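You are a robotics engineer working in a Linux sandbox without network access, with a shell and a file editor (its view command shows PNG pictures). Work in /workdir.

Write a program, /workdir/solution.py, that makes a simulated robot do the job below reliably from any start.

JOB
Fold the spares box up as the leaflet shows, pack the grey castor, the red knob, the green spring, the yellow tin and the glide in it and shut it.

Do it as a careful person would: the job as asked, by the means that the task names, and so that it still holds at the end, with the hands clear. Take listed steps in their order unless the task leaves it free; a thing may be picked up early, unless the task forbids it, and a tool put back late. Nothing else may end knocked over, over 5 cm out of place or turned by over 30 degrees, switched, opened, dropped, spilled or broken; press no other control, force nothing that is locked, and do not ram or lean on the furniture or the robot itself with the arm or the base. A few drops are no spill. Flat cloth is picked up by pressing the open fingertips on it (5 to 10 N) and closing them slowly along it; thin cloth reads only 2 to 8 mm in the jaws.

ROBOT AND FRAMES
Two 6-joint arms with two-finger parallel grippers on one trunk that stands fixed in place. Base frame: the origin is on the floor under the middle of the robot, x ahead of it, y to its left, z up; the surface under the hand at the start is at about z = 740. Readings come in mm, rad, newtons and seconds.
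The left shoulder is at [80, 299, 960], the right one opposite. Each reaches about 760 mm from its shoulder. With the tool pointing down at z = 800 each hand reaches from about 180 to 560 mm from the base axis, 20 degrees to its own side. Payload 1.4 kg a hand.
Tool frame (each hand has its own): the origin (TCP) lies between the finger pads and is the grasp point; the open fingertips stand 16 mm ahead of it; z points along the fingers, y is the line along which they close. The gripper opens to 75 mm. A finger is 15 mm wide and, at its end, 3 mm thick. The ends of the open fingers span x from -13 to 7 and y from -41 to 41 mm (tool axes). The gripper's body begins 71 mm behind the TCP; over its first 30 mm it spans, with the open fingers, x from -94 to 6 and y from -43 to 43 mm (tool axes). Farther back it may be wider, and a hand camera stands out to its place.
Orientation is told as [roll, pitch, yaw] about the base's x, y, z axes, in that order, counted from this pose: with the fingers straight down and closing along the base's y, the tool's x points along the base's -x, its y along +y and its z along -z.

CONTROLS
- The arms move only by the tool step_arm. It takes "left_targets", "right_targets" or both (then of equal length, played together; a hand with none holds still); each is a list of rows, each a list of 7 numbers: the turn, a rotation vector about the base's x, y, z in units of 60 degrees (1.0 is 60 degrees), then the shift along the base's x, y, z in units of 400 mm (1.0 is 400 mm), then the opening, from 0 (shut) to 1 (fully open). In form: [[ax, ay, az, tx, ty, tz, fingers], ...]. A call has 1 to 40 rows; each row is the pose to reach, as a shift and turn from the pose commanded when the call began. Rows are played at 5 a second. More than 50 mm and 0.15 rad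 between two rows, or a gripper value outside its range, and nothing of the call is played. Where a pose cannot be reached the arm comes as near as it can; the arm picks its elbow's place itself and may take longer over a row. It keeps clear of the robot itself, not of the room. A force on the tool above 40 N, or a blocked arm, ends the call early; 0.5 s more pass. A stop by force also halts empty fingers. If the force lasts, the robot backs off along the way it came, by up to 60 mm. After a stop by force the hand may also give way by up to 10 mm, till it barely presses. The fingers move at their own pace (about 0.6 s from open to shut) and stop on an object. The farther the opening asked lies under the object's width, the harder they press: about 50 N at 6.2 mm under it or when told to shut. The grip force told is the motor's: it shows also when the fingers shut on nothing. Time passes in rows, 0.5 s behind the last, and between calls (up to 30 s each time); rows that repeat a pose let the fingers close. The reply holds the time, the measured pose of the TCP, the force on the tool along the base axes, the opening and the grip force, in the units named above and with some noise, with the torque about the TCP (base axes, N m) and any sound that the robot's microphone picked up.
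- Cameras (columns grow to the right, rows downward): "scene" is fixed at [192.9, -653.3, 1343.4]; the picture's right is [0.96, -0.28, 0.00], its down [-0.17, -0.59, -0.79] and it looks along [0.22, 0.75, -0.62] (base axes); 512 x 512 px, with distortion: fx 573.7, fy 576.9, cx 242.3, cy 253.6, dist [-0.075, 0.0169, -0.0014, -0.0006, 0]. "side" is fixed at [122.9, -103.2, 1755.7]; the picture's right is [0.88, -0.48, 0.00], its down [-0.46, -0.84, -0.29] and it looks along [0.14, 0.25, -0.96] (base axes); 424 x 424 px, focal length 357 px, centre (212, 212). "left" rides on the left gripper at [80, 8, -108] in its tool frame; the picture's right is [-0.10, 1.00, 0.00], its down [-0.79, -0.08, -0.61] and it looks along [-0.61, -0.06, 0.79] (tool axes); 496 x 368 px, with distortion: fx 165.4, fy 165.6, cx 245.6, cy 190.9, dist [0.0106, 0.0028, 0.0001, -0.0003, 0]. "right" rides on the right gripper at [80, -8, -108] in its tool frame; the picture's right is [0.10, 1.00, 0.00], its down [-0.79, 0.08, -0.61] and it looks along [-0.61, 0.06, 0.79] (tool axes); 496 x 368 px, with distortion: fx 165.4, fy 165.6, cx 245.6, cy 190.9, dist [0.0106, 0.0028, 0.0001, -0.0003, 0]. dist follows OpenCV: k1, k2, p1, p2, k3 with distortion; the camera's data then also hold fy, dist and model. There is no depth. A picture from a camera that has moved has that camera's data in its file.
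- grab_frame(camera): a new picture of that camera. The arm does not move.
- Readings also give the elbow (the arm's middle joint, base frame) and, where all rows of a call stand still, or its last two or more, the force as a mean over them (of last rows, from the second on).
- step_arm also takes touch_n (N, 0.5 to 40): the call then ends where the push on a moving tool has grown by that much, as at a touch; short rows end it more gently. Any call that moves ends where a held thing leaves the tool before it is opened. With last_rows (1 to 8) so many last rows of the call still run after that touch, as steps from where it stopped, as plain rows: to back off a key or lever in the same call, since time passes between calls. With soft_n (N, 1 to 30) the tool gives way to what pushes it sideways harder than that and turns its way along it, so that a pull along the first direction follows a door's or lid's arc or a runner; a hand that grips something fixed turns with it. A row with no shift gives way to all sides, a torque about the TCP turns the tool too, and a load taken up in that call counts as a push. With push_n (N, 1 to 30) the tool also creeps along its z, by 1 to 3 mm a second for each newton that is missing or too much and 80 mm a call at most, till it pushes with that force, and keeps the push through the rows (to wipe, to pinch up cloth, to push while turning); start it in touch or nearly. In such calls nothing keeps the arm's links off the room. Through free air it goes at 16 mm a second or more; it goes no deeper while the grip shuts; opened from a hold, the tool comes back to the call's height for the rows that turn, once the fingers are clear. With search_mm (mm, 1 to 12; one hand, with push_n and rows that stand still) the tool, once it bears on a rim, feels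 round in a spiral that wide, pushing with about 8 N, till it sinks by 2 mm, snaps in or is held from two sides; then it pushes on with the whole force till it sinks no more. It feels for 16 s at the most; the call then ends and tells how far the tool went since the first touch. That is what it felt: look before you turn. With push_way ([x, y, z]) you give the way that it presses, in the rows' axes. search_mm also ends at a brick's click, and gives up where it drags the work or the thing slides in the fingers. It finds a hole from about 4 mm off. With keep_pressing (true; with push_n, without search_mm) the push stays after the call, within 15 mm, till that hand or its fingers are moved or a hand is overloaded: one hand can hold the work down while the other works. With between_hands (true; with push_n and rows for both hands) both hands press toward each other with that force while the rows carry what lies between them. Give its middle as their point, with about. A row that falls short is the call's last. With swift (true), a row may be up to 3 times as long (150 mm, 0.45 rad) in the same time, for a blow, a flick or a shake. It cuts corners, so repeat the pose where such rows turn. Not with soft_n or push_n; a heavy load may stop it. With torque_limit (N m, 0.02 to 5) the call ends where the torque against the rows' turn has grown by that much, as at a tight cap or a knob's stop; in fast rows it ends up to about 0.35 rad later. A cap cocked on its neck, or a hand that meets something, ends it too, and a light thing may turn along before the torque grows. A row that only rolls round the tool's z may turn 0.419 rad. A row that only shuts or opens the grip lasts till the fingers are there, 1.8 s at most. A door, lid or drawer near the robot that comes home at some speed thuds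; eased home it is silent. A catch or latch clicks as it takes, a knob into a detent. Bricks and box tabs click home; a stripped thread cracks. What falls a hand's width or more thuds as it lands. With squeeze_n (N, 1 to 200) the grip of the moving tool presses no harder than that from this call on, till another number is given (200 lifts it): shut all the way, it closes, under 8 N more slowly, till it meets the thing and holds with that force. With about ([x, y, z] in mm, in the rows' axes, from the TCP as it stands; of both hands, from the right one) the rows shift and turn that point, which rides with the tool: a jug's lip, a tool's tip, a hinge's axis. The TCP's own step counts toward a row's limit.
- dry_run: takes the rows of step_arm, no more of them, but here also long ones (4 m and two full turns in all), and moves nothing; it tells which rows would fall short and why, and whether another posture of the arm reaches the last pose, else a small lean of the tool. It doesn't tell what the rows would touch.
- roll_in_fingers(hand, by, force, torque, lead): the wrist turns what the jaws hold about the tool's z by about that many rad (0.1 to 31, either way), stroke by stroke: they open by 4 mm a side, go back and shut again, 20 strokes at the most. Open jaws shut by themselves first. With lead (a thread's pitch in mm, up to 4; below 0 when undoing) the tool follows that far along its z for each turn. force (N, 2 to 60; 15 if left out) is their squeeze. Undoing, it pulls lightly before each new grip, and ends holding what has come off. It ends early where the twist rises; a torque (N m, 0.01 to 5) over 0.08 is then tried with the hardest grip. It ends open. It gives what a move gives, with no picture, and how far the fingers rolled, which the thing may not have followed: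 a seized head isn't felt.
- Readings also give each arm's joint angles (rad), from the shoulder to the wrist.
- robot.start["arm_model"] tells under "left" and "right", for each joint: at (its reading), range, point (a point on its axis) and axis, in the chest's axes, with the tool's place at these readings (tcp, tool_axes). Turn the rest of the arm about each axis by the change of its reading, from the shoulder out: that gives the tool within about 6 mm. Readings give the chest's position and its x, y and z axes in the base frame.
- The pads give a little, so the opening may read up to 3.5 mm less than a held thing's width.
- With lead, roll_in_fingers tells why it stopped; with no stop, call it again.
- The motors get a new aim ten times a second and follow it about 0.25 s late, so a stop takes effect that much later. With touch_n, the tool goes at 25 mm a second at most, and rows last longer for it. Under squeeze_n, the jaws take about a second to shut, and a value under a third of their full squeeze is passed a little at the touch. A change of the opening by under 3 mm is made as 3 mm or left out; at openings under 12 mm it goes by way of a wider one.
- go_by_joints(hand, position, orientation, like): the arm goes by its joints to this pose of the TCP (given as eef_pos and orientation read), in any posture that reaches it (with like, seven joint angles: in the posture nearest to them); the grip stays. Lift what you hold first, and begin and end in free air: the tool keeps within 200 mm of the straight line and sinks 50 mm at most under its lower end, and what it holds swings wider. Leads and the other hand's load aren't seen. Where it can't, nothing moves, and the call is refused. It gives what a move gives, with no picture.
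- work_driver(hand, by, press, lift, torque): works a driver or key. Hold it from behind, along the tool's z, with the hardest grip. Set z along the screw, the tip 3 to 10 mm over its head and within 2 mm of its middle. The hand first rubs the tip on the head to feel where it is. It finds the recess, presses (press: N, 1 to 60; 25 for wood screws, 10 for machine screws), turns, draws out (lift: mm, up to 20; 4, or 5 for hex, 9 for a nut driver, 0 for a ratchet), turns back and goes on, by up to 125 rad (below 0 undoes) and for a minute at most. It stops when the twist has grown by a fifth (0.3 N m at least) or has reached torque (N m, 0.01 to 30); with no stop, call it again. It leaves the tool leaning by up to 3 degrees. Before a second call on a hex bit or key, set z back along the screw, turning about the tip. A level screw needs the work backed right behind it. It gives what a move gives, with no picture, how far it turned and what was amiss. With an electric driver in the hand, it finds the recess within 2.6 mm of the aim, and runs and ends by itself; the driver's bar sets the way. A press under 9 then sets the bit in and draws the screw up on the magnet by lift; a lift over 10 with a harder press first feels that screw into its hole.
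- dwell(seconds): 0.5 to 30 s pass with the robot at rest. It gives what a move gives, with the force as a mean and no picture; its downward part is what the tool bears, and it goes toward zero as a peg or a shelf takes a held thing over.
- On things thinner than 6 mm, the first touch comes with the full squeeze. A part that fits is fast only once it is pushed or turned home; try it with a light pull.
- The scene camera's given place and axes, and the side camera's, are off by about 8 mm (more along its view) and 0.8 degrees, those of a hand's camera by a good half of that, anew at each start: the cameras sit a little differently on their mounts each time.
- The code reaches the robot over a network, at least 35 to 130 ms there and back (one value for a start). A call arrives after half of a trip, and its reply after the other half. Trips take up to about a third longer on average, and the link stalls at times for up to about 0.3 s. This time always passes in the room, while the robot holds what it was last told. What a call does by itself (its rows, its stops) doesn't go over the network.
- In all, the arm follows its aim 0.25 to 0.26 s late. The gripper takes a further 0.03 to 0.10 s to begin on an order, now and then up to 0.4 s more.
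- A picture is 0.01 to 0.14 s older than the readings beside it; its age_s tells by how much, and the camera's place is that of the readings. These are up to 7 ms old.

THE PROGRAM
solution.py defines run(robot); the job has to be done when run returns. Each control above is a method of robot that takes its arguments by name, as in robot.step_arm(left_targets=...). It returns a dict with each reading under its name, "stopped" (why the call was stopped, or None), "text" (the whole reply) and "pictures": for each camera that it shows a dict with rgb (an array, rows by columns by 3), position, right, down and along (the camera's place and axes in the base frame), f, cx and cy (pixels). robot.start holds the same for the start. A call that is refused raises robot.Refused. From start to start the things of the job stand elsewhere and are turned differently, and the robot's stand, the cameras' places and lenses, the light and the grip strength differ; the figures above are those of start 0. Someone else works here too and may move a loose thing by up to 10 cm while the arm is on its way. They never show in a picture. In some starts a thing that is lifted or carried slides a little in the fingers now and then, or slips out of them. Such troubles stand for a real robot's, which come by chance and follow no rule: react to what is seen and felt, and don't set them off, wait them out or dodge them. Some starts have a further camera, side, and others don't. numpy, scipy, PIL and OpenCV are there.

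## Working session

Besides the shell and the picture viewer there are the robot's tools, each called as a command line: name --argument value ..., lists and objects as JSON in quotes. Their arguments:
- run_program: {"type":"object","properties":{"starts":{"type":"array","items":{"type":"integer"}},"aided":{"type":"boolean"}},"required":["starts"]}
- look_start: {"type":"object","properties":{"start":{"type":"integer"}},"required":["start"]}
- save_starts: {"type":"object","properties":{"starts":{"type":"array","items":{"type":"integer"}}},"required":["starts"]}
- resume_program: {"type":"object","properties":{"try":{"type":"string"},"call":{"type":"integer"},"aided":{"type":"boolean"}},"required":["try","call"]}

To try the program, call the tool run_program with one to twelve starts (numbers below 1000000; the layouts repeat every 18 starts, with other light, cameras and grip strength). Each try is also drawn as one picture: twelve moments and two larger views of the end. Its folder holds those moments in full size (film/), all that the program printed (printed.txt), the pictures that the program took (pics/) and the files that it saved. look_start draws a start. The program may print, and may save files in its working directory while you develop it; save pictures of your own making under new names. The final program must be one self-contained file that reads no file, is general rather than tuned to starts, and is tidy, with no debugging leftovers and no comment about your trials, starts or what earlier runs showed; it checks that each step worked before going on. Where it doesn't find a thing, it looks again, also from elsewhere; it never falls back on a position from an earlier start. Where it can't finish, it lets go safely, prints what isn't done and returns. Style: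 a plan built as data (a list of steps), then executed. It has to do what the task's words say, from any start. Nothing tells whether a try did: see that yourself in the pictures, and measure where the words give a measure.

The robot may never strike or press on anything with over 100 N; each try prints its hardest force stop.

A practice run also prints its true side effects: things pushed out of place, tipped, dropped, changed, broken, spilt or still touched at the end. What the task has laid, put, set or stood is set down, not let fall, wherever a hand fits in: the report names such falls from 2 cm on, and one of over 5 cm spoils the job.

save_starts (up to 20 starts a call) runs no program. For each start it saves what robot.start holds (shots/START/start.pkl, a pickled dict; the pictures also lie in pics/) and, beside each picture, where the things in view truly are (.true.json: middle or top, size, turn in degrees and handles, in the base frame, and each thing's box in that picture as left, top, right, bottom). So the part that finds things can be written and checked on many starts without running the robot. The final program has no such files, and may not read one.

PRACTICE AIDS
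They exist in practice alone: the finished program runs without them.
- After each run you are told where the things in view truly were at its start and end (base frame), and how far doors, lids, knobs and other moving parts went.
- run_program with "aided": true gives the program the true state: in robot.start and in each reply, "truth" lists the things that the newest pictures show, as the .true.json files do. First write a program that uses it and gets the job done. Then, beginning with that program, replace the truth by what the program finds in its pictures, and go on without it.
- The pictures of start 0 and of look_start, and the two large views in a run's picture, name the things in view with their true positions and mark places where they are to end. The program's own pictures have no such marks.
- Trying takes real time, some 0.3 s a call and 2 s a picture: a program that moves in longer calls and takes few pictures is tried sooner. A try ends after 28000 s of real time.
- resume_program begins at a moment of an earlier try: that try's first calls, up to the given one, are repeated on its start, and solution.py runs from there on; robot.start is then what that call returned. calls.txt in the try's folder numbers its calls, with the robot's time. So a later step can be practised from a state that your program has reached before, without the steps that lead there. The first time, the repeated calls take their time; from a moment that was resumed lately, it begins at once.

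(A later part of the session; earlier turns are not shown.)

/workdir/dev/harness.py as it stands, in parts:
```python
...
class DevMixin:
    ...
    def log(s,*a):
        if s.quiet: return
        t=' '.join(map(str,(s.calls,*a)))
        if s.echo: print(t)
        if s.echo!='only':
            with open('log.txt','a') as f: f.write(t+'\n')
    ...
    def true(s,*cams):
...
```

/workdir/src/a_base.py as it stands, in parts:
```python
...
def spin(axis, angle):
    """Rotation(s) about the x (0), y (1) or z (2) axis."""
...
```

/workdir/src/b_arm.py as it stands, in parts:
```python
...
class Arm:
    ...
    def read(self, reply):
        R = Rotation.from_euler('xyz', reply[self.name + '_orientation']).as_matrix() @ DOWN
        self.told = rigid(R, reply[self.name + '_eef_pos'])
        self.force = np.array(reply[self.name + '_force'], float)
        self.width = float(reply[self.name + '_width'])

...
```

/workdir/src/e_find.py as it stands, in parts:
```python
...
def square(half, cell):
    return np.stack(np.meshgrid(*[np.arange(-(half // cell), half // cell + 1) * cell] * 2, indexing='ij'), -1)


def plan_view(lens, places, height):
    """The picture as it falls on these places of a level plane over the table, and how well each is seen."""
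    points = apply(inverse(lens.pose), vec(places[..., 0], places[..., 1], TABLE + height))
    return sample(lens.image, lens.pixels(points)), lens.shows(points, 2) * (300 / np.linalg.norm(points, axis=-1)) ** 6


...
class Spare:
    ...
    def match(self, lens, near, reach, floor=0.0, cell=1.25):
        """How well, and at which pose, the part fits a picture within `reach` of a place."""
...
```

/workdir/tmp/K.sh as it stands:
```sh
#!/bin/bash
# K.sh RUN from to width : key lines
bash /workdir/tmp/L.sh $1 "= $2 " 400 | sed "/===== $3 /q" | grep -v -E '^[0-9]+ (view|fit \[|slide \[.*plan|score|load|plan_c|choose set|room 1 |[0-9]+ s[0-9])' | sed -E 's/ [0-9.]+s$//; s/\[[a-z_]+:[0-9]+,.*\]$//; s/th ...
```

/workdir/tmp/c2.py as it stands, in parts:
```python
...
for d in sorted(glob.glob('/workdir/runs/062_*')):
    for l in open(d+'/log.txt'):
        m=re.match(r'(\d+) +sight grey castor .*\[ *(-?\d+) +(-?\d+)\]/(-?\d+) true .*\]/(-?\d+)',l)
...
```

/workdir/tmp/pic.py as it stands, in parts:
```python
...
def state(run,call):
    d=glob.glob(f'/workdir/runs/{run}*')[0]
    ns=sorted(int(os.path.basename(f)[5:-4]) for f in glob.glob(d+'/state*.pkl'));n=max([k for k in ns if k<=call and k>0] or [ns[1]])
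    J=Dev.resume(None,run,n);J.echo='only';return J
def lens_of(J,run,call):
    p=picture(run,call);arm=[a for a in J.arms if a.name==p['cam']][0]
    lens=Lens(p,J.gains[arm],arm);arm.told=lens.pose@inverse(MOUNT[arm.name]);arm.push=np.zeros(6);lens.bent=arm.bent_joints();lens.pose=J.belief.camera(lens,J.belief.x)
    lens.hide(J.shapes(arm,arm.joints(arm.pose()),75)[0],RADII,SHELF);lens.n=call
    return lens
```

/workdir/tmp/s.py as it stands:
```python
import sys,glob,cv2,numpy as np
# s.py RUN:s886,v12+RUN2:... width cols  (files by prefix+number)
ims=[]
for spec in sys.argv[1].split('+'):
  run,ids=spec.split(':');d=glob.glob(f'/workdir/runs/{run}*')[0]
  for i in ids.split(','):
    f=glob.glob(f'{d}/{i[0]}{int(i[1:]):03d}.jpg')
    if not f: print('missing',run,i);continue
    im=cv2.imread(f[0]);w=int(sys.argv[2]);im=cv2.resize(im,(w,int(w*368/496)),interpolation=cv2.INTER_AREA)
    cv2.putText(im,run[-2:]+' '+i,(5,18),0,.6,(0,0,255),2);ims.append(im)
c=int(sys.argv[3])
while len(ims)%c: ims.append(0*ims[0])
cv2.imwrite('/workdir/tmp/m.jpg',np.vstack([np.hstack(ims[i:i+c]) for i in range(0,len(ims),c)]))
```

```bash
cd /workdir; clean(){ sed -E 's/ (L|R)(be|fe|side)=[0-9-]+//g; s/ (front|inner|top)=[0-9]+//g;s/w0.0//' | cut -c1-$1; }; for s in 38 50; do bash tmp/K.sh 067_start$s 13 14 300 | clean 150 | head -56; done; python3 tmp/s.py 067_start52:s772,s774+067_start37:s583,s585 496 2; sed -n '/^class Spare/,/^class Finder/p' src/e_find.py
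```

```text
## 067_start38
660 ===== 13 shut the lid t=1435
660 choose swinging_lid 0.95 left [0 -30 -30 0] [0 -71 -90 -20 32]
660 route right None
664 hold [-6 -74 60] plan [0 -71 61]  [0 0 -11] F [2 3 -11] 
668 choose tucking 0.16 right [0 0 0 27] None
671 #steer [50] [-4 23 97] plan [0 29 97]  [0 -2 -3] F [-1 -1 -2] 397 -19 -6.0 back=90 Lwing=91 lid=55 flap=72 Rwing=90
671 steer [57, 60] [0 -116 88] plan [0 -115 89]  [0 0 0] F [-3 -1 1] 
673 #steer [57] [-4 19 91] plan [0 24 91]  [0 -1 -2] F [-4 1 -2] 397 -19 -6.0 back=90 Lwing=91 lid=61 flap=72 Rwing=90
673 steer [57, 60] [-1 -115 87] plan [0 -115 89]  [0 0 0] F [-3 -1 1] 
675 #steer [57] [-3 20 90] plan [0 24 91]  [0 -1 -1] F [3 -1 -2] 397 -19 -6.0 back=90 Lwing=91 lid=61 flap=72 Rwing=90
675 steer [57, 60] [-1 -115 87] plan [0 -115 89]  [0 0 0] F [-3 -1 1] 
677 #steer [57] [-3 20 90] plan [0 24 91]  [0 0 -1] F [4 -1 -2] 397 -19 -6.0 back=90 Lwing=91 lid=61 flap=72
677 steer [57, 60] [-2 -84 90] plan [0 -87 89]  [0 1 0] F [3 2 -1] 
679 #steer [57] [-3 21 90] plan [0 24 91]  [0 0 0] F [3 -1 -2] 397 -19 -6.0 back=90 Lwing=91 lid=61 flap=72
679 steer [57, 70] [1 -82 84] plan [0 -83 83]  [0 0 0] F [0 0 -2] 
681 #steer [57] [-3 21 90] plan [0 24 91]  [0 0 0] F [4 0 -2] 397 -19 -6.0 back=90 Lwing=91 lid=61 flap=74
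681 steer [57, 79] [-1 -78 78] plan [0 -78 77]  [0 2 0] F [0 2 -1] 
683 #steer [57] [-3 20 91] plan [0 24 91]  [0 0 0] F [0 -1 -3] 397 -19 -6.0 back=90 Lwing=91 lid=60 flap=88
683 steer [57, 88] [-1 -69 72] plan [0 -73 72]  [0 4 0] F [-1 2 1] 
685 #steer [57] [-3 20 91] plan [0 24 91]  [0 0 0] F [0 -1 -3] 397 -19 -6.0 back=90 Lwing=91 lid=60 flap=100
685 steer [57, 98] [-1 -61 68] plan [0 -66 69]  [0 5 0] F [-2 2 1] 
687 #steer [57] [-3 20 91] plan [0 24 91]  [0 0 0] F [1 -1 -2] 397 -19 -6.0 back=90 Lwing=91 lid=60 flap=101
687 steer [57, 98] [-1 -60 68] plan [0 -66 69]  [0 3 0] F [0 1 -1] 
689 #steer [63] [-4 19 91] plan [0 20 85]  [0 -1 -1] F [3 -3 -4] 397 -19 -6.0 back=90 Lwing=91 lid=60 flap=100
689 steer [57, 98] [0 -61 68] plan [0 -66 69]  [0 2 0] F [3 1 1] 
691 #steer [69] [-4 18 88] plan [0 18 80]  [0 -1 -3] F [5 -5 -8] 397 -19 -6.0 back=90 Lwing=91 lid=63 flap=92
691 steer [57, 98] [0 -68 63] plan [0 -66 69]  [0 1 0] F [-1 1 1] 
693 #steer [75] [-4 16 84] plan [0 16 74]  [0 -2 -5] F [2 -5 -12] 398 -19 -6.0 back=90 Lwing=91 lid=68 flap=77
693 steer [57, 98] [-1 -78 57] plan [0 -66 69]  [0 -1 0] F [4 5 2] 
695 #steer [81] [-4 14 81] plan [0 14 69]  [0 -1 -8] F [2 -6 -14] 398 -19 -6.0 back=90 Lwing=91 lid=70 flap=72
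695 steer [57, 98] [-1 -83 52] plan [0 -66 69]  [0 0 0] F [-2 3 3] 
697 #steer [86] [-4 14 81] plan [0 13 64]  [0 -1 -11] F [3 -7 -20] 398 -19 -6.0 back=90 Lwing=91 lid=71 flap=70
697 steer [57, 98] [-1 -85 51] plan [0 -66 69]  [0 2 0] F [0 5 4] 
700 #steer [90] [-4 10 64] plan [0 13 60]  [0 0 -10] F [2 -3 -14] 397 -20 -6.0 back=90 Lwing=91 lid=87 flap=17
702 #steer [92] [-3 10 65] plan [0 12 58]  [0 0 -13] F [1 -1 -16] 397 -20 -6.0 back=90 Lwing=91 lid=88 flap=14
704 #steer [92] [-4 10 65] plan [0 12 58]  [0 0 -14] F [0 -3 -17] 397 -20 -6.0 back=90 Lwing=91 lid=88 flap=11
711 B 402 -19 -5.9 Lwing=92 Rwing=92 back=36 flap=35
713 T 394 -19 -6.0 back=20
713 choose swinging_lid 1.06 left [0 0 -42 0] [0 -71 -90 0 32]
716 hold [-9 -74 59] plan [0 -71 61]  [0 0 -11] F [0 4 -14] 
720 choose tucking 0.17 right [0 -45 0 27] None
723 #steer [50] [4 19 116] plan [0 29 97]  [0 -2 -3] F [1 -3 -6] 389 -69 -12.0 back=59 Lwing=87 lid=62 flap=38 Rwing=88
723 steer [57, 35] [-2 -121 105] plan [0 -122 108]  [0 0 0] F [-1 0 1] 
725 #steer [57] [1 14 101] plan [0 24 92]  [0 -4 -5] F [0 -3 -7] 385 -84 -11.0 back=59 Lwing=87 lid=62 flap=38 Rwing=88
725 steer [57, 35] [-1 -121 105] plan [0 -122 108]  [0 0 0] F [0 0 2] 
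727 #steer [57] [2 15 99] plan [0 24 92]  [0 -4 -6] F [-1 -2 -7] 385 -84 -11.0 back=59 Lwing=87 lid=62 flap=38 Rwing=88
727 steer [57, 35] [-2 -121 104] plan [0 -122 108]  [0 0 0] F [3 0 1] 
729 #steer [57] [1 16 97] plan [0 24 92]  [0 -4 -6] F [0 -2 -7] 385 -85 -11.0 back=59 Lwing=87 lid=62 flap=38 Rwing=88
729 steer [57, 35] [0 -93 108] plan [0 -94 108]  [0 0 0] F [5 2 0] 
731 #steer [57] [1 16 96] plan [0 24 92]  [0 -4 -6] F [1 -2 -6] 385 -85 -11.0 back=59 Lwing=87 lid=62 flap=37 Rwing=88
731 steer [57, 51] [-4 -59 111] plan [0 -92 96]  [0 13 0] F [1 1 -2] 
733 #steer [57] [1 17 94] plan [0 24 92]  [0 -4 -6] F [2 -3 -6] 385 -85 -11.0 back=60 Lwing=87 lid=62 flap=47
733 steer [57, 66] [-1 -72 90] plan [0 -87 85]  [0 4 0] F [0 0 -1] 
735 #steer [57] [1 17 94] plan [0 24 92]  [0 -4 -6] F [0 -2 -6] 385 -85 -11.0 back=60 Lwing=87 lid=62 flap=47
735 steer [57, 82] [-2 -79 74] plan [0 -79 75]  [0 -1 0] F [-1 -1 -1] 
## 067_start50
611 ===== 13 shut the lid t=1299
611 choose swinging_lid 0.77 right [0 30 -42 0] [0 -71 -90 0 32]
614 hold [5 -71 61] plan [0 -71 61]  [0 0 -11] F [-3 3 -14] 
618 choose tucking 0.16 left [0 -135 0 27] None
621 #steer [50] [4 25 97] plan [0 29 97]  [0 -2 -3] F [-6 -4 -4] 404 24 -180.0 back=90 Lwing=90 lid=54 flap=56 Rwing=91
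621 steer [57, 56] [2 -118 89] plan [0 -119 93]  [0 0 0] F [-2 1 1] 
623 #steer [57] [4 22 92] plan [0 24 92]  [0 -2 -2] F [-4 -2 -2] 404 24 -180.0 back=90 Lwing=90 lid=58 flap=56 Rwing=91
623 steer [57, 56] [2 -119 89] plan [0 -119 93]  [0 0 0] F [-2 -1 0] 
625 #steer [57] [4 22 92] plan [0 24 92]  [0 -1 -2] F [-3 -3 -3] 404 24 -180.0 back=90 Lwing=90 lid=58 flap=56 Rwing=91
625 steer [57, 56] [2 -119 89] plan [0 -119 93]  [0 0 0] F [-2 -1 0] 
627 #steer [57] [4 22 92] plan [0 24 92]  [0 -1 -2] F [-1 -1 -3] 404 24 -180.0 back=90 Lwing=90 lid=59 flap=56 Rwing=91
627 steer [57, 56] [0 -90 91] plan [0 -91 93]  [0 0 0] F [-3 1 0] 
629 #steer [57] [4 22 92] plan [0 24 92]  [0 -1 -2] F [-1 -1 -4] 404 24 -180.0 back=90 Lwing=90 lid=59 flap=64 Rwing=91
629 steer [57, 66] [0 -83 85] plan [0 -87 85]  [0 4 0] F [-2 3 -1] 
631 #steer [57] [4 22 92] plan [0 24 92]  [0 -1 -2] F [-3 -2 -4] 404 24 -180.0 back=90 Lwing=90 lid=58 flap=77 Rwing=91
631 steer [57, 77] [0 -76 78] plan [0 -82 79]  [0 5 0] F [-2 3 -1] 
633 #steer [57] [4 22 93] plan [0 24 92]  [0 -2 -2] F [-1 -3 -5] 404 24 -180.0 back=90 Lwing=90 lid=58 flap=88 Rwing=91
633 steer [57, 87] [0 -70 73] plan [0 -76 73]  [0 6 0] F [-1 3 -2] 
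635 #steer [57] [4 22 93] plan [0 24 92]  [0 -2 -3] F [-1 -2 -5] 404 24 -180.0 back=90 Lwing=90 lid=58 flap=98 Rwing=91
635 steer [57, 98] [0 -63 68] plan [0 -69 69]  [0 5 0] F [-6 4 -2] 
637 #steer [57] [4 22 93] plan [0 24 92]  [0 -2 -3] F [1 -2 -4] 404 24 -180.0 back=90 Lwing=90 lid=59 flap=98 Rwing=91
637 steer [57, 98] [0 -63 68] plan [0 -69 69]  [0 4 0] F [-2 1 -2] 
639 #steer [63] [4 20 89] plan [0 21 87]  [0 -3 -5] F [-4 -5 -8] 404 24 -180.0 back=90 lid=62 flap=90 Rwing=91
639 steer [57, 98] [0 -70 63] plan [0 -69 69]  [0 2 0] F [0 2 0] 
641 #steer [69] [4 19 86] plan [0 18 82]  [0 -2 -6] F [-7 -6 -11] 404 24 -180.0 back=90 lid=64 flap=88 Rwing=91
641 steer [57, 98] [0 -74 58] plan [0 -69 69]  [0 2 0] F [-1 3 1] 
643 #steer [75] [3 16 85] plan [0 16 76]  [0 -2 -8] F [-4 -9 -12] 404 26 -180.0 back=90 lid=66 flap=82 Rwing=91
643 steer [57, 98] [0 -79 57] plan [0 -69 69]  [0 1 0] F [4 3 2] 
645 #steer [81] [4 14 81] plan [0 14 71]  [0 -2 -10] F [0 -7 -14] 404 26 -180.0 back=90 lid=71 flap=65 Rwing=91
645 steer [57, 98] [0 -90 50] plan [0 -69 69]  [0 -1 0] F [0 4 2] 
647 #steer [86] [4 13 79] plan [0 13 66]  [0 -1 -12] F [-1 -8 -16] 405 26 -180.0 back=90 lid=73 flap=65 Rwing=91
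647 steer [57, 98] [0 -91 45] plan [0 -69 69]  [0 3 0] F [-1 8 4] 
650 #steer [90] [3 11 64] plan [0 13 62]  [0 0 -10] F [-3 -4 -11] 405 26 -180.0 back=90 lid=88 flap=6 Rwing=91
652 #steer [92] [3 10 64] plan [0 12 60]  [0 0 -13] F [2 -4 -15] 405 26 -180.0 back=90 lid=88 flap=6 Rwing=91
654 #steer [92] [4 10 64] plan [0 12 60]  [0 0 -13] F [-1 -2 -16] 405 26 -180.0 back=90 lid=88 flap=6 Rwing=91
661 B 394 34 -180.3 Lwing=92 Rwing=91 back=49 flap=35 lid=10
663 T 394 28 180.0 flap=26 Rwing=90
663 choose swinging_lid 0.78 right [0 30 -42 0] [0 -71 -90 0 32]
666 hold [5 -71 61] plan [0 -71 61]  [0 0 -11] F [-1 4 -15] 
670 choose tucking 0.16 left [0 -135 0 27] None
673 #steer [50] [6 27 89] plan [0 29 97]  [0 -2 -3] F [-3 -2 -1] 394 28 180.0 back=8
673 steer [57, 35] [2 -120 106] plan [0 -122 108]  [0 0 0] F [0 0 2] 
675 #steer [57] [1 24 87] plan [0 24 92]  [0 -1 -1] F [-3 -2 -1] 394 28 180.0 back=8
675 steer [57, 35] [2 -121 107] plan [0 -122 108]  [0 0 0] F [-1 0 2] 
677 #steer [57] [-1 24 88] plan [0 24 92]  [0 0 0] F [-2 -1 -2] 394 28 180.0 back=8
677 steer [57, 35] [1 -122 108] plan [0 -122 108]  [0 -1 0] F [2 0 2] 
679 #steer [57] [-1 25 89] plan [0 24 92]  [0 1 1] F [-2 1 1] 394 28 180.0 back=8
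679 steer [57, 35] [-1 -95 108] plan [0 -94 108]  [0 0 0] F [-2 1 1] 
681 #steer [57] [-2 23 90] plan [0 24 92]  [0 1 1] F [0 0 1] 394 28 180.0 back=8
681 steer [57, 51] [8 -58 110] plan [0 -92 96]  [0 14 0] F [0 1 -1] 
683 #steer [57] [-2 23 89] plan [0 24 92]  [0 1 2] F [-1 1 0] 394 28 180.0 back=8
683 steer [57, 66] [2 -72 91] plan [0 -87 85]  [0 5 0] F [0 0 -1] 
685 #steer [57] [-2 23 89] plan [0 24 92]  [0 1 2] F [-1 0 1] 394 28 180.0 back=8
685 steer [57, 82] [2 -77 75] plan [0 -79 76]  [0 0 0] F [0 1 -2] 
687 #steer [57] [-3 23 90] plan [0 24 92]  [0 2 2] F [3 1 1] 394 28 180.0 back=8
class Spare:
    """A part to be packed: its coloured convex pieces, painted in this order, and where it lies."""
    pieces: list
    balls: list               # (x, y, radius) of upright cylinders that hold it
    grip_height: float
    width: float
    period: float = 0.0       # the turn in degrees after which it looks the same; 0 if it is round
    grips: tuple = ()         # the hand's yaws on it that give a good hold, if it is not round
    pose: np.ndarray = None
    relayed: bool = False     # whether it was brought nearer for packing

    def __post_init__(self):
        self.grips = (*self.grips, *np.add(self.grips, 180))
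        self.balls = np.array(self.balls, float)
        self.top = max(points[:, 2].max() for points, _ in self.pieces)

    def grasp(self, yaw, lean):
        return place(spin(2, rad(yaw)) @ hand(0, lean), self.grip_height * UP, PAD)

    def distance(self, points):
        x, y, z = beyond(points, moved(np.eye(3, 4), self.pose))
        beside = np.min([np.sqrt((x - a) ** 2 + (y - b) ** 2) - radius for a, b, radius in self.balls], 0)
        return np.sqrt(np.maximum(beside, 0) ** 2 + np.maximum(z - self.top, 0) ** 2)

    def match(self, lens, near, reach, floor=0.0, cell=1.25):
        """How well, and at which pose, the part fits a picture within `reach` of a place."""
        places = near + square(reach + 55, cell)
        rgb, seen = plan_view(lens, places, floor + 20)
        if not seen.any():
            return 0.0, None
        ground = np.median(rgb[seen > 0], 0)
        view = tones(np.where(seen[..., None] > 0, rgb, ground) / ground[1])
        eye, best = lens.pose[:3, 3] - [*near, TABLE + floor], (0.0, None)
        for yaw in rad(np.arange(0, self.period, 10) if self.period else [0]):
            canvas = np.zeros(square(55, cell).shape[:2] + (3,), np.float32)
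            for points, colour in self.pieces:
                paint(canvas, cell, points @ spin(2, yaw).T, eye, 20, colour)
            body = canvas[..., 0] > 0
            canvas[~body] = CARD_BROWN if floor else TABLE_GREY
            mask = cv2.dilate(np.uint8(body), cv2.getStructuringElement(cv2.MORPH_ELLIPSE, (int(16 / cell) | 1,) * 2))
            score = cv2.matchTemplate(view, cv2.blur(tones(canvas), (3, 3)), cv2.TM_CCOEFF_NORMED, mask=mask)
            score[~(abs(score) <= 1)] = 0
            if score.max() > best[0]:
                i, j = np.array(np.unravel_index(score.argmax(), score.shape)) + len(canvas) // 2
                best = score.max(), shift(0, 0, floor) @ flat_pose(*places[i, j], yaw)
        return best


def make_spares():
    dark, metal = (0.36, 0.36, 0.38), (1.15, 1.1, 0.95)
    return {'grey castor': Spare([(rings((20.5, 0), (20.5, 40)), (0.8, 0.8, 0.8)), (rod(6.5, -5, 29, 15.5, 20), dark),
                                  (rod(5, 29, 50, 15.5, 20), metal), (rings((20, 40)), (1.15, 1.15, 1.15)),
                                  (rings((14, 40)), (0.4, 0.4, 0.42))],
                                 [(0, 1, 22), (24, 15.5, 8), (43, 15.5, 7)], 18, 44, 360, (-20, 0, 20, 40, 60)),
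            'red knob': Spare([(rings((21.5, 0), (21.5, 32)), (1.4, 0.38, 0.33))], [(0, 0, 22)], 16, 43),
            'green spring': Spare([(rod(13.5, -18, 18, 0, 13.5), (0.3, 0.66, 0.34))], [(-7, 0, 16), (7, 0, 16)], 13, 27, 180, (-20, 0, 20)),
            'yellow tin': Spare([(rings((23.5, 0), (23.5, 22)), (1.45, 1.1, 0.3))], [(0, 0, 24)], 12, 47),
            'glide': Spare([(rings((21, 0), (21, 6), (8, 17)), dark), (rings((5, 18), (5, 40)), metal)], [(0, 0, 21)], 30, 10)}


def blobs(lenses, count=14):
    """The places on the table that stand out most, in colour or darkness, from all that lies round them."""
    rgb, seen = overview(lenses, 20)
    view = tones(rgb / np.median(rgb[seen]))
    middle = cv2.blur(view, (13, 13))
    around = [np.roll(middle, np.int32(np.round(22 * vec(np.cos(a), np.sin(a), 0)[:2])), (0, 1)) for a in rad(np.arange(0, 360, 30))]
    contrast = np.percentile(np.linalg.norm(middle - around, axis=-1), 20, axis=0) * cv2.erode(np.uint8(seen), np.ones((15, 15)))
    peaks = contrast * (contrast == cv2.dilate(contrast, np.ones((21, 21))))
    return TABLE_TOP.reshape(-1, 2)[np.argsort(-peaks.ravel())[:count]]


def best_lens(lenses, near):
    return max(lenses, key=lambda lens: np.percentile(plan_view(lens, near + square(35, 7), 20)[1], 5))


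class Finder(Hands):
```

View /workdir/tmp/m.jpg

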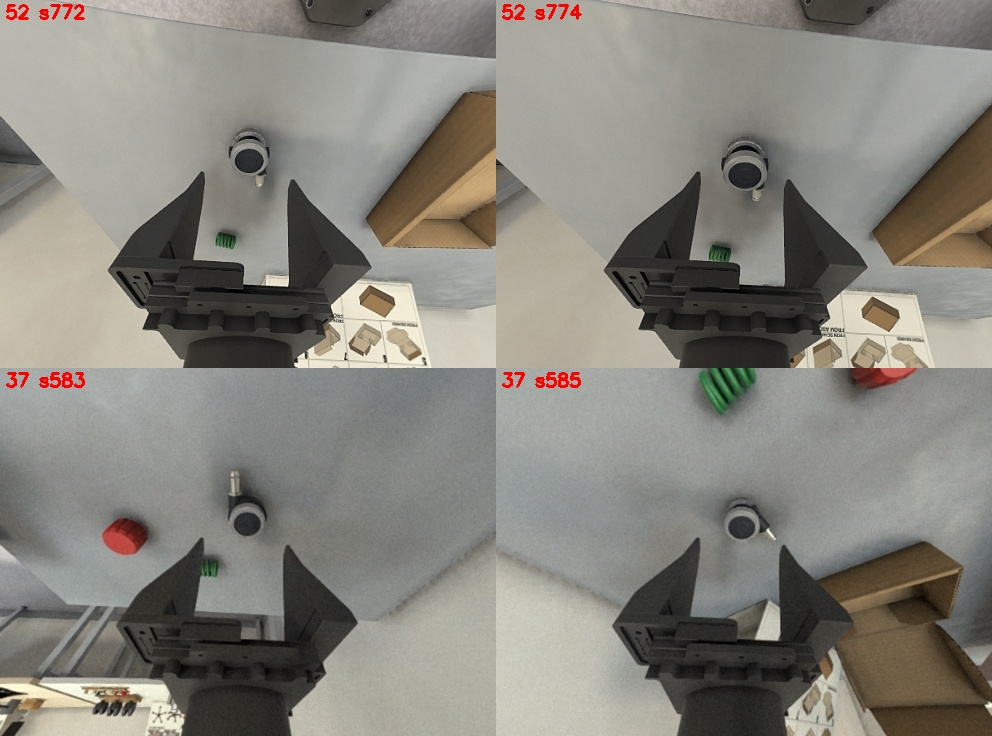

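```bash
cd /workdir; sed -n '1,/^class Spare/p;/^class Finder/,$p' src/e_find.py
```

```text
from d_plan import *
# ---------------------------------------------------------------- finding things on the table

CELL = 2.0
TABLE_TOP = np.stack(np.meshgrid(np.arange(80, 860, CELL), np.arange(-640, 640, CELL), indexing='ij'), -1)
PAD = np.array([-1, 0, 7.0])
TABLE_GREY, CARD_BROWN = (1, 1, 1), (1.2, 0.98, 0.74)
LEAFLET_HALF, LEAFLET_LEAN = 210, rad(30)
LEAFLET = np.array([[-np.cos(LEAFLET_LEAN), 0, np.sin(LEAFLET_LEAN), 0], [1, 0, 0, 200], [0, 0, 1, 270],
                    [0, 1, 0, LEAFLET_HALF], [0, -1, 0, LEAFLET_HALF]])


def square(half, cell):
    return np.stack(np.meshgrid(*[np.arange(-(half // cell), half // cell + 1) * cell] * 2, indexing='ij'), -1)


def plan_view(lens, places, height):
    """The picture as it falls on these places of a level plane over the table, and how well each is seen."""
    points = apply(inverse(lens.pose), vec(places[..., 0], places[..., 1], TABLE + height))
    return sample(lens.image, lens.pixels(points)), lens.shows(points, 2) * (300 / np.linalg.norm(points, axis=-1)) ** 6


def overview(lenses, height):
    """The table from above, put together from several pictures, and where it was seen."""
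    views = [plan_view(lens, TABLE_TOP, height) for lens in lenses]
    total = sum(weight for _, weight in views)
    return np.float32(sum(rgb * weight[..., None] for rgb, weight in views) / (total[..., None] + 1e-12)), total > 0


def paint(canvas, cell, points, eye, height, colour):
    """Fill the outline of a convex body as it falls, seen from `eye`, on a plan view centred on the origin."""
    fallen = eye + (points - eye) * (eye[2] - height) / np.maximum(eye[2] - points[:, 2:], 20)
    cv2.fillConvexPoly(canvas, cv2.convexHull(np.int32(8 * (fallen[:, 1::-1] / cell + len(canvas) // 2))), colour, shift=3)


def best_match(pairs, turns):
    """Where, and how turned, patterns gather most from their views of the table: the share and (x, y, turn)."""
    best = -np.inf, None
    for angle in turns:
        score = 0
        for evidence, pattern in pairs:
            M = cv2.getRotationMatrix2D((len(pattern) // 2,) * 2, np.degrees(angle), 1)
            score += cv2.filter2D(np.float32(evidence[::2, ::2]), -1, cv2.warpAffine(pattern, M, pattern.shape),
                                  borderType=cv2.BORDER_CONSTANT) / abs(pattern).sum() / len(pairs)
        if score.max() > best[0]:
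            best = score.max(), np.r_[TABLE_TOP[::2, ::2].reshape(-1, 2)[score.argmax()], angle]
    return best


def card_evidence(rgb, seen):
    return np.clip((0.12 - abs(warmth(rgb) - 0.25)) / 0.04, -1, 1) * (seen > 0)


def card_mask(eye, folds, cell):
    """Where the card falls on the table, seen from a point in the box frame."""
    card = np.zeros((2 * int(380 // cell) + 1,) * 2, np.float32)
    for name, frame in panel_frames(folds).items():
        paint(card, cell, apply(frame, vec(*PANELS[name].corners.T, 0)), eye, 2, 1)
    return card


def card_pattern(eye, folds):
    """The card (1) and the table round it (-1)."""
    card = card_mask(eye, folds, 2 * CELL)
    return 2 * card - cv2.dilate(card, np.ones((15, 15)))


def find_leaflet(lenses):
    """The pose of the middle of the leaflet's foot, a bright edge of known length, or None."""
    rgb, seen = overview(lenses, 0)
    light = cv2.blur(rgb[..., 1] + rgb[..., 2] / 2, (3, 3))
    step = np.roll(light, -2, 0) / (np.roll(light, 2, 0) + 1)
    evidence = np.clip((step - 1.15) / 0.2, 0, 1) * np.roll(seen & (warmth(rgb) < 0.14), 3, 0)
    x, y = np.moveaxis(abs(square(LEAFLET_HALF + 60, 2 * CELL)), -1, 0)
    share, found = best_match([(evidence, np.float32((x < 1) * np.where(y < LEAFLET_HALF, 1, -1)))], rad(np.arange(-40, 41)))
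    return flat_pose(*found) if share > 0.4 else None


def rings(*sizes):
    """Points of level circles, each given by its radius and height."""
    angles = rad(np.arange(0, 360, 18))
    return np.vstack([vec(r * np.cos(angles), r * np.sin(angles), z) for r, z in sizes])


def rod(radius, start, stop, y, z):
    return rings((radius, start), (radius, stop))[:, ::-1] + [0, y, z]


def tones(rgb):
    """Brightness and two hues, on scales where shade only adds a constant."""
    r, g, b = np.moveaxis(np.log(rgb + 0.06), -1, 0)
    return np.float32(np.stack([(r + g + b) / 3, 1.5 * (r - g), g - b], -1))


@dataclass
class Spare:
class Finder(Hands):
    """Looking at the table."""

    FIRST_VIEWS = [((295, 300, 930), 0, 0), ((400, 200, 1020), -10, 14), ((380, 170, 960), -65, 0)]
    MORE_VIEWS = [((430, 370, 990), 0, 20), ((270, 430, 930), 45, 0), ((310, 130, 960), -20, 0)]
    CLOSE_VIEWS = [((350, 150, 880), 0, 0), ((320, 170, 840), -50, 0), ((340, 180, 825), 10, 20)]

    def views(self, views):
        """Pictures by both hands; a view is the left fingertips' place, yaw and lean, mirrored for the right."""
        lenses = []
        for point, yaw, lean in views:
            goals = {arm: place(hand(yaw * arm.side, lean), np.multiply(point, [1, arm.side, 1])) for arm in self.arms}
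            ready = [arm for arm in self.arms if self.margins(self.shapes(arm, arm.joints(goals[arm]), OPEN)).min() > 0.8]
            for arm in 2 * sorted(ready, key=lambda arm: arm.side * arm.plan[1, 3]):
                if gap(arm.plan, goals[arm])[0] > 15 or arm.opening < OPEN:
                    self.travel(arm, goals[arm], OPEN).wait(2)
                    self.play()
            lenses += map(self.picture, ready)
        return lenses

    def place_leaflet(self):
        """Find the leaflet in the first pictures, with the cameras as they are now calibrated."""
        for lens in self.first_lenses:
            lens.pose = self.belief.camera(lens, self.belief.x)
        leaflet = find_leaflet(self.first_lenses)
        self.obstacles = [] if leaflet is None else [moved(LEAFLET, leaflet)]

    def find_blank(self, lenses):
        flat = card_pattern(1e4 * UP, {})
        share, found = best_match([(card_evidence(*overview(lenses, 2)), flat)], rad(np.arange(-180, 180, 4)))
        self.belief.expect(Belief.PLACE, found, [15, 15, 0.06])
        self.belief.expect_folds(dict.fromkeys(CREASES, 0), 0.3)
        return share > 0.35 and self.fit(lenses)

    def find_spares(self, lenses, names):
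        """Give each of these spares the place where it fits best; returns those that were not found."""
        fits = []
        for near in blobs(lenses):
            if all(solid_distance(vec(*near, TABLE + 10), planes) > 0 for planes in self.obstacles):
                lens, floor = best_lens(lenses, near), 2 * HALF * self.on_card(near)
                fits += [(*spare.match(lens, near, 16, floor), name) for name, spare in self.spares.items()]
        found = {}
        for score, pose, name in sorted(fits, key=lambda fit: -fit[0]):
            if score > 0.6 and name not in found and all(gap(pose, other)[0] > 25 for other in found.values()):
                found[name] = pose
        for name in set(names) & set(found):
            self.spares[name].pose = found[name]
        return [name for name in names if name not in found]

    def on_card(self, point):
        local = apply(inverse(self.belief.box()), vec(*point, TABLE))
        return any(card_distance(local, name, frame) < 2 and frame[2, 2] > 0.9
                   for name, frame in panel_frames(self.belief.folds()).items())

    def survey(self):
        """Find the blank, the leaflet and the spares, and calibrate both arms on the blank's outline."""
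        self.spares, self.obstacles, lenses = make_spares(), [], self.views(self.FIRST_VIEWS)
        if not self.find_blank(lenses):
            lenses += self.views(self.MORE_VIEWS)
            if not self.find_blank(lenses):
                raise Trouble('the blank was not found')
        outline = apply(self.belief.box(), edge_points(panel_frames({})))
        self.first_edge, self.middle = outline[:, 0].min(), outline[:, 1].mean()
        self.first_lenses = lenses
        self.place_leaflet()
        for lens in self.views(self.CLOSE_VIEWS):
            self.fit([lens])
        self.place_leaflet()
        self.seek(list(self.spares), lenses)

    def seek(self, names, lenses):
        if self.find_spares(lenses, names):
            more = self.views(self.MORE_VIEWS)
            self.fit(more)
            if missing := self.find_spares(lenses + more, names):
                raise Trouble('not found: ' + ', '.join(missing))

    def likeliest(self, lenses, guesses):
        """Of these guesses at some creases and the present belief, the one that best explains where card is seen."""
        box, places, folds = self.belief.box(), square(380, CELL), self.belief.folds()
        places = apply(box, vec(places[..., 0], places[..., 1], 0))[..., :2]
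        guesses = [{name: folds[name] for name in guesses[0]}, *guesses]
        scores = 15.0 * (np.arange(len(guesses)) == 0)
        for lens in lenses:
            evidence = card_evidence(*plan_view(lens, places, 2))
            eye = apply(inverse(box), lens.pose[:3, 3])
            scores += [np.sum(evidence * card_mask(eye, folds | guess, CELL)) for guess in guesses]
        return guesses[scores.argmax()]

    def telling_views(self, arm, creases):
        """Poses of a hand, first those from which the card's outline tells most about these creases."""
        box, folds = self.belief.box(), self.belief.folds()
        x, y, z, yaw = grid(range(-160, 161, 80), range(-160, 321, 80), (120, 190), range(-135, 181, 45)).T
        poses = box @ place(hand(yaw), vec(x, y, z))
        poses = poses[(joint_room(arm.joints(poses)) > 0.15) & (poses[:, 1, 3] * arm.side > -120)]
        poses = poses[self.margins(self.shapes(arm, arm.joints(poses), 0)).min(1) > 2.5]
        frames, lens, worth = panel_frames(folds), self.sights[arm], []
        points = np.array([edge_points(panel_frames(folds | bent)) for bent in ({}, *[{c: folds[c] + 1} for c in creases])])
        for pose in poses:
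            V = inverse(pose @ MOUNT[arm.name]) @ box
            index, pixels, normals = silhouette(lens, {name: V @ T for name, T in frames.items()}, 3)
            motion = np.sum((lens.pixels(apply(V, points[1:, index])) - pixels) * normals, -1)
            worth.append(np.log(len(index) + 1) + np.sum(np.log(abs(motion).sum(1) + 0.5) / np.arange(1, len(creases) + 1)))
        return poses[np.argsort(worth)[::-1]]

    def view_box(self, creases):
        """A telling picture by each hand, while the other keeps out of the way."""
        lenses = []
        for arm in sorted(self.arms, key=lambda arm: arm.side * arm.plan[1, 3]):
            self.park(self.other(arm))
            for pose in self.telling_views(arm, creases)[:1]:
                self.travel(arm, pose, 0).wait(2)
                self.play()
                lenses.append(self.picture(arm))
        return lenses

    def inspect(self, doubts=()):
        """Look at the box with both hands: where it lies now, and which guess of each list of doubts holds."""
        prior = self.belief
        for least in (0.6, 0.45):
            lenses = self.view_box([name for guesses in doubts for name in guesses[0]]) if least > 0.5 else self.views(self.FIRST_VIEWS)
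            fits = []
            for lost in (False, True):
                self.belief = copy.deepcopy(prior)
                if lost:
                    self.find_box(lenses)
                for guesses in doubts * min(len(doubts), 2):
                    self.belief.expect_folds(self.likeliest(lenses, guesses), 4)
                fits.append(self.belief.fitted(lenses))
                if fits[-1][0] > 0.75:
                    break
            self.belief = prior
            if self.adopt(lenses, *max(fits, key=lambda fit: fit[0]), least):
                return
        raise Trouble('the box does not look as it should')

    def find_box(self, lenses):
        for spread in (40, 8):
            to_box = inverse(self.belief.box())
            pairs = [(card_evidence(*plan_view(lens, TABLE_TOP, 2)),
                      card_pattern(apply(to_box, lens.pose[:3, 3]), self.belief.folds())) for lens in lenses]
            _, found = best_match(pairs, self.belief.x[2] + rad(np.linspace(-spread, spread, 17)))
            self.belief.expect(Belief.PLACE, found, [7, 7, 0.04])
```

```bash
cd /workdir; sed -n '/^class Belief/,$p' src/c_sight.py; cat tmp/offpack.py; cat solution.py
```

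```text
class Belief:
    """Kalman filter for the box's place, its creases, both arms' calibration and one picture's jitter."""

    PLACE = np.arange(3)
    FOLDS = np.arange(3, 3 + len(CREASES))
    ARM = {'left': FOLDS[-1] + 1 + np.arange(18), 'right': FOLDS[-1] + 19 + np.arange(18)}
    JITTER = FOLDS[-1] + 37 + np.arange(6)

    def __init__(self):
        self.x = np.zeros(self.JITTER[-1] + 1)
        self.P = np.eye(len(self.x)) * 0.2 ** 2
        for index in self.ARM.values():
            self.expect(index, [0, -0.011, 0.012] + [0] * 11 + [-2, 0, -0.014, 0],
                        [0.01, 0.012, 0.015, 0.035, 0.03, 0.05, 4, 4, 5] + [0.008] * 3 + [5, 5, 5, 0.008, 0.008, 0.003])

    def box(self, x=None):
        return flat_pose(*(self.x if x is None else x)[self.PLACE])

    def folds(self, x=None):
        return dict(zip(CREASES, (self.x if x is None else x)[self.FOLDS]))

    def expect(self, index, value, deviation):
        self.x[index] = value
        self.P[index, :] = self.P[:, index] = 0
        self.P[index, index] = np.square(deviation)

    def expect_folds(self, folds, deviation):
        self.expect(self.FOLDS[[CREASES.index(name) for name in folds]], list(folds.values()), deviation)

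    def loosen(self, mm):
        """Allow for the box having been nudged, and its bent creases with it."""
        bent = self.FOLDS[abs(self.x[self.FOLDS]) > 3]
        self.P[self.PLACE, self.PLACE] += np.square([mm, mm, mm / 120])
        self.P[bent, bent] = np.maximum(self.P[bent, bent], min(0.4 * mm, 4) ** 2)

    def camera(self, lens, x):
        arm, calibration = lens.arm, x[self.ARM[lens.arm.name]]
        return arm.pose(calibration, lens.bent) @ MOUNT[arm.name] @ nudge(calibration[6:12]) @ nudge(x[self.JITTER])

    def see_fingertips(self, lens):
        index = self.ARM[lens.arm.name][6:12]
        for tip in OPEN_TIPS:
            def pixel(x):
                return lens.pixels(apply(inverse(MOUNT[lens.arm.name] @ nudge(x[index])), tip))

            seen = find_fingertip(lens.image.mean(2), pixel(0 * self.x))
            if seen is None:
                continue
            J, error = slopes(pixel, self.x, index), seen - pixel(self.x)
            S = J @ self.P @ J.T + 0.25 * np.eye(2)
            if error @ np.linalg.solve(S, error) < 14:
                gain = self.P @ J.T @ np.linalg.inv(S)
                self.x, self.P = self.x + gain @ error, self.P - gain @ S @ gain.T

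    def see_card(self, lens):
        """Fit the card's outline to a picture; returns the share of it that was found, and the camera's pose."""
        self.expect(self.JITTER, 0, [0.7] * 3 + [0.002] * 3)
        x, C, W, share = self.x.copy(), self.P, np.linalg.inv(self.P), 0.8

        def view(x):
            return inverse(self.camera(lens, x)) @ self.box(x)

        for round_ in range(7):
            V, frames = view(x), panel_frames(self.folds(x))
            index, pixels, normals = silhouette(lens, {name: V @ T for name, T in frames.items()})
            if len(index) < 8:
                break

            def across(V, points):
                return np.sum(lens.pixels(apply(V, points)) * normals, 1)

            points = edge_points(frames, index)
            J = (slopes(lambda x: across(view(x), points), x, np.r_[self.PLACE, self.ARM[lens.arm.name], self.JITTER])
                 + slopes(lambda x: across(V, edge_points(panel_frames(self.folds(x)), index)), x, self.FOLDS))
            doubt = np.maximum(np.sum(J @ self.P * J, 1) * 0.36 ** round_, np.sum(J @ C * J, 1))
            span = np.clip(2.5 * np.sqrt(doubt), 3, 28)
            offset, found = find_edges(lens.image, pixels, normals, span)
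            J, offset, span, change = J[found], offset[found], span[found], np.zeros(len(x))
            for k in (2, 3, 5):
                scale = np.maximum(span / k, 0.6)
                weight = 0.2 / scale ** 2 / (1 + ((offset - J @ change) / scale) ** 2) ** 1.5
                H = W + J.T @ (J * weight[:, None])
                change = np.linalg.solve(H, J.T @ (weight * offset) - W @ (x - self.x))
            x, C = x + change, np.linalg.inv(H)
            tolerance = np.maximum(1.2, 1.8 * lens.focal[0] / apply(V, points[found])[:, 2])
            share = (np.sum(abs(offset - J @ change) < tolerance) + 8) / (len(index) + 10)
        self.x, self.P, pose = x, (C + C.T) / 2, self.camera(lens, x)
        self.x[self.JITTER] = 0
        return share, pose

    def fitted(self, lenses):
        """A copy fitted to these pictures, loosened first if that helps: the share found, the copy, the cameras' poses."""
        fits = []
        for slack in (0, 8):
            belief = copy.deepcopy(self)
            belief.loosen(slack)
            shares, poses = zip(*map(belief.see_card, lenses))
            fits.append(((np.mean(shares) + min(shares)) / 2 - slack / 120, belief, poses))
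            if fits[-1][0] > 0.75:
                break
        return max(fits, key=lambda fit: fit[0])
import sys; sys.path.insert(0,'/workdir/tmp')
from offall import *
FINAL={**dict.fromkeys(SIDES+EARS+FRONT,90),**dict.fromkeys(WINGS,96),'flap':50,'back':44,'lid':6}
def ready(i,box):
    J=O(Fake());J.world=W[i];J.quiet=True;J.survey();J.belief.expect_folds(FINAL,1);J.belief.x[:3]=[box[0],box[1],rad(box[2])];J.first_edge=200
    for n in J.near_card([J.belief.x[:3]]*2): J.spares[n].pose=shift(0,np.sign(J.spares[n].pose[1,3]-box[1])*90,0)@J.spares[n].pose
    J.quiet=False;return J
if __name__=='__main__':
  for i,box in ((0,(405,-15,7)),(2,(405,-55,0)),(3,(405,-15,14)),(5,(425,-15,-7))):
    J=ready(i,box)
    for st in PLAN[8:13]:
        n=st.arguments[0];t=time.time();print(n,I(J.spares[n].pose[:2,3]))
        try: J.put_in(*st.arguments)
        except Trouble as e: print('X',e)
        T=inverse(J.belief.box())@J.spares[n].pose;print('   ->',I(T[:2,3]),round(yaw_of(T)),'%.1fs'%(time.time()-t))
import sys; sys.path.insert(0,'/workdir/dev')
from harness import *
@brief
def run(robot):
    Dev(robot).work(limit=55)
```

```bash
cd /workdir/tmp; export OMP_NUM_THREADS=1 OPENBLAS_NUM_THREADS=1; cat > castdata.py <<'E'
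from pic import *
import re
D=[]
for d in sorted(glob.glob('/workdir/runs/067_start*')):
    run=os.path.basename(d);lines=open(d+'/log.txt').read().split('\n');n=0;seen=set()
    for l in lines:
        m=re.match(r'(\d+)\s+sight grey castor ([\d.]+) \[\s*(-?\d+)\s+(-?\d+)\]/(-?\d+) true.*/(-?\d+) tilt (\d+)',l)
        if not m: continue
        key=(m[2],m[3],m[4],m[5])
        if key in seen: continue
        seen.add(key);n+=1
        if n>9: break
        call=int(m[1]);J=state(run,call)
        try: lens=lens_of(J,run,call)
        except Exception as e: print(run,call,e);continue
        lens.arm=None;D.append((run[-2:],call,lens,np.array([float(m[3]),float(m[4])]),float(m[6]),float(m[5])))
pickle.dump(D,open('cast.pkl','wb'));print(len(D))
ims=[]
for run,call,lens,near,yaw,got in D:
    places=near+square(60,.8)@spin(2,rad(yaw))[:2,:2].T
    rgb,seen=plan_view(lens,places,20);im=np.ascontiguousarray(np.clip(rgb[...,::-1],0,255).astype('u1'))
    cv2.putText(im,f'{run} {(got-yaw+180)%360-180:.0f}',(3,12),0,.4,(0,0,255),1);ims.append(im)
while len(ims)%9: ims.append(0*ims[0])
cv2.imwrite('m.jpg',np.vstack([np.hstack(ims[i:i+9]) for i in range(0,len(ims),9)]))
E
time python3 castdata.py
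```

```text
51
real	0m3.131s
user	0m1.808s
sys	0m0.762s
```

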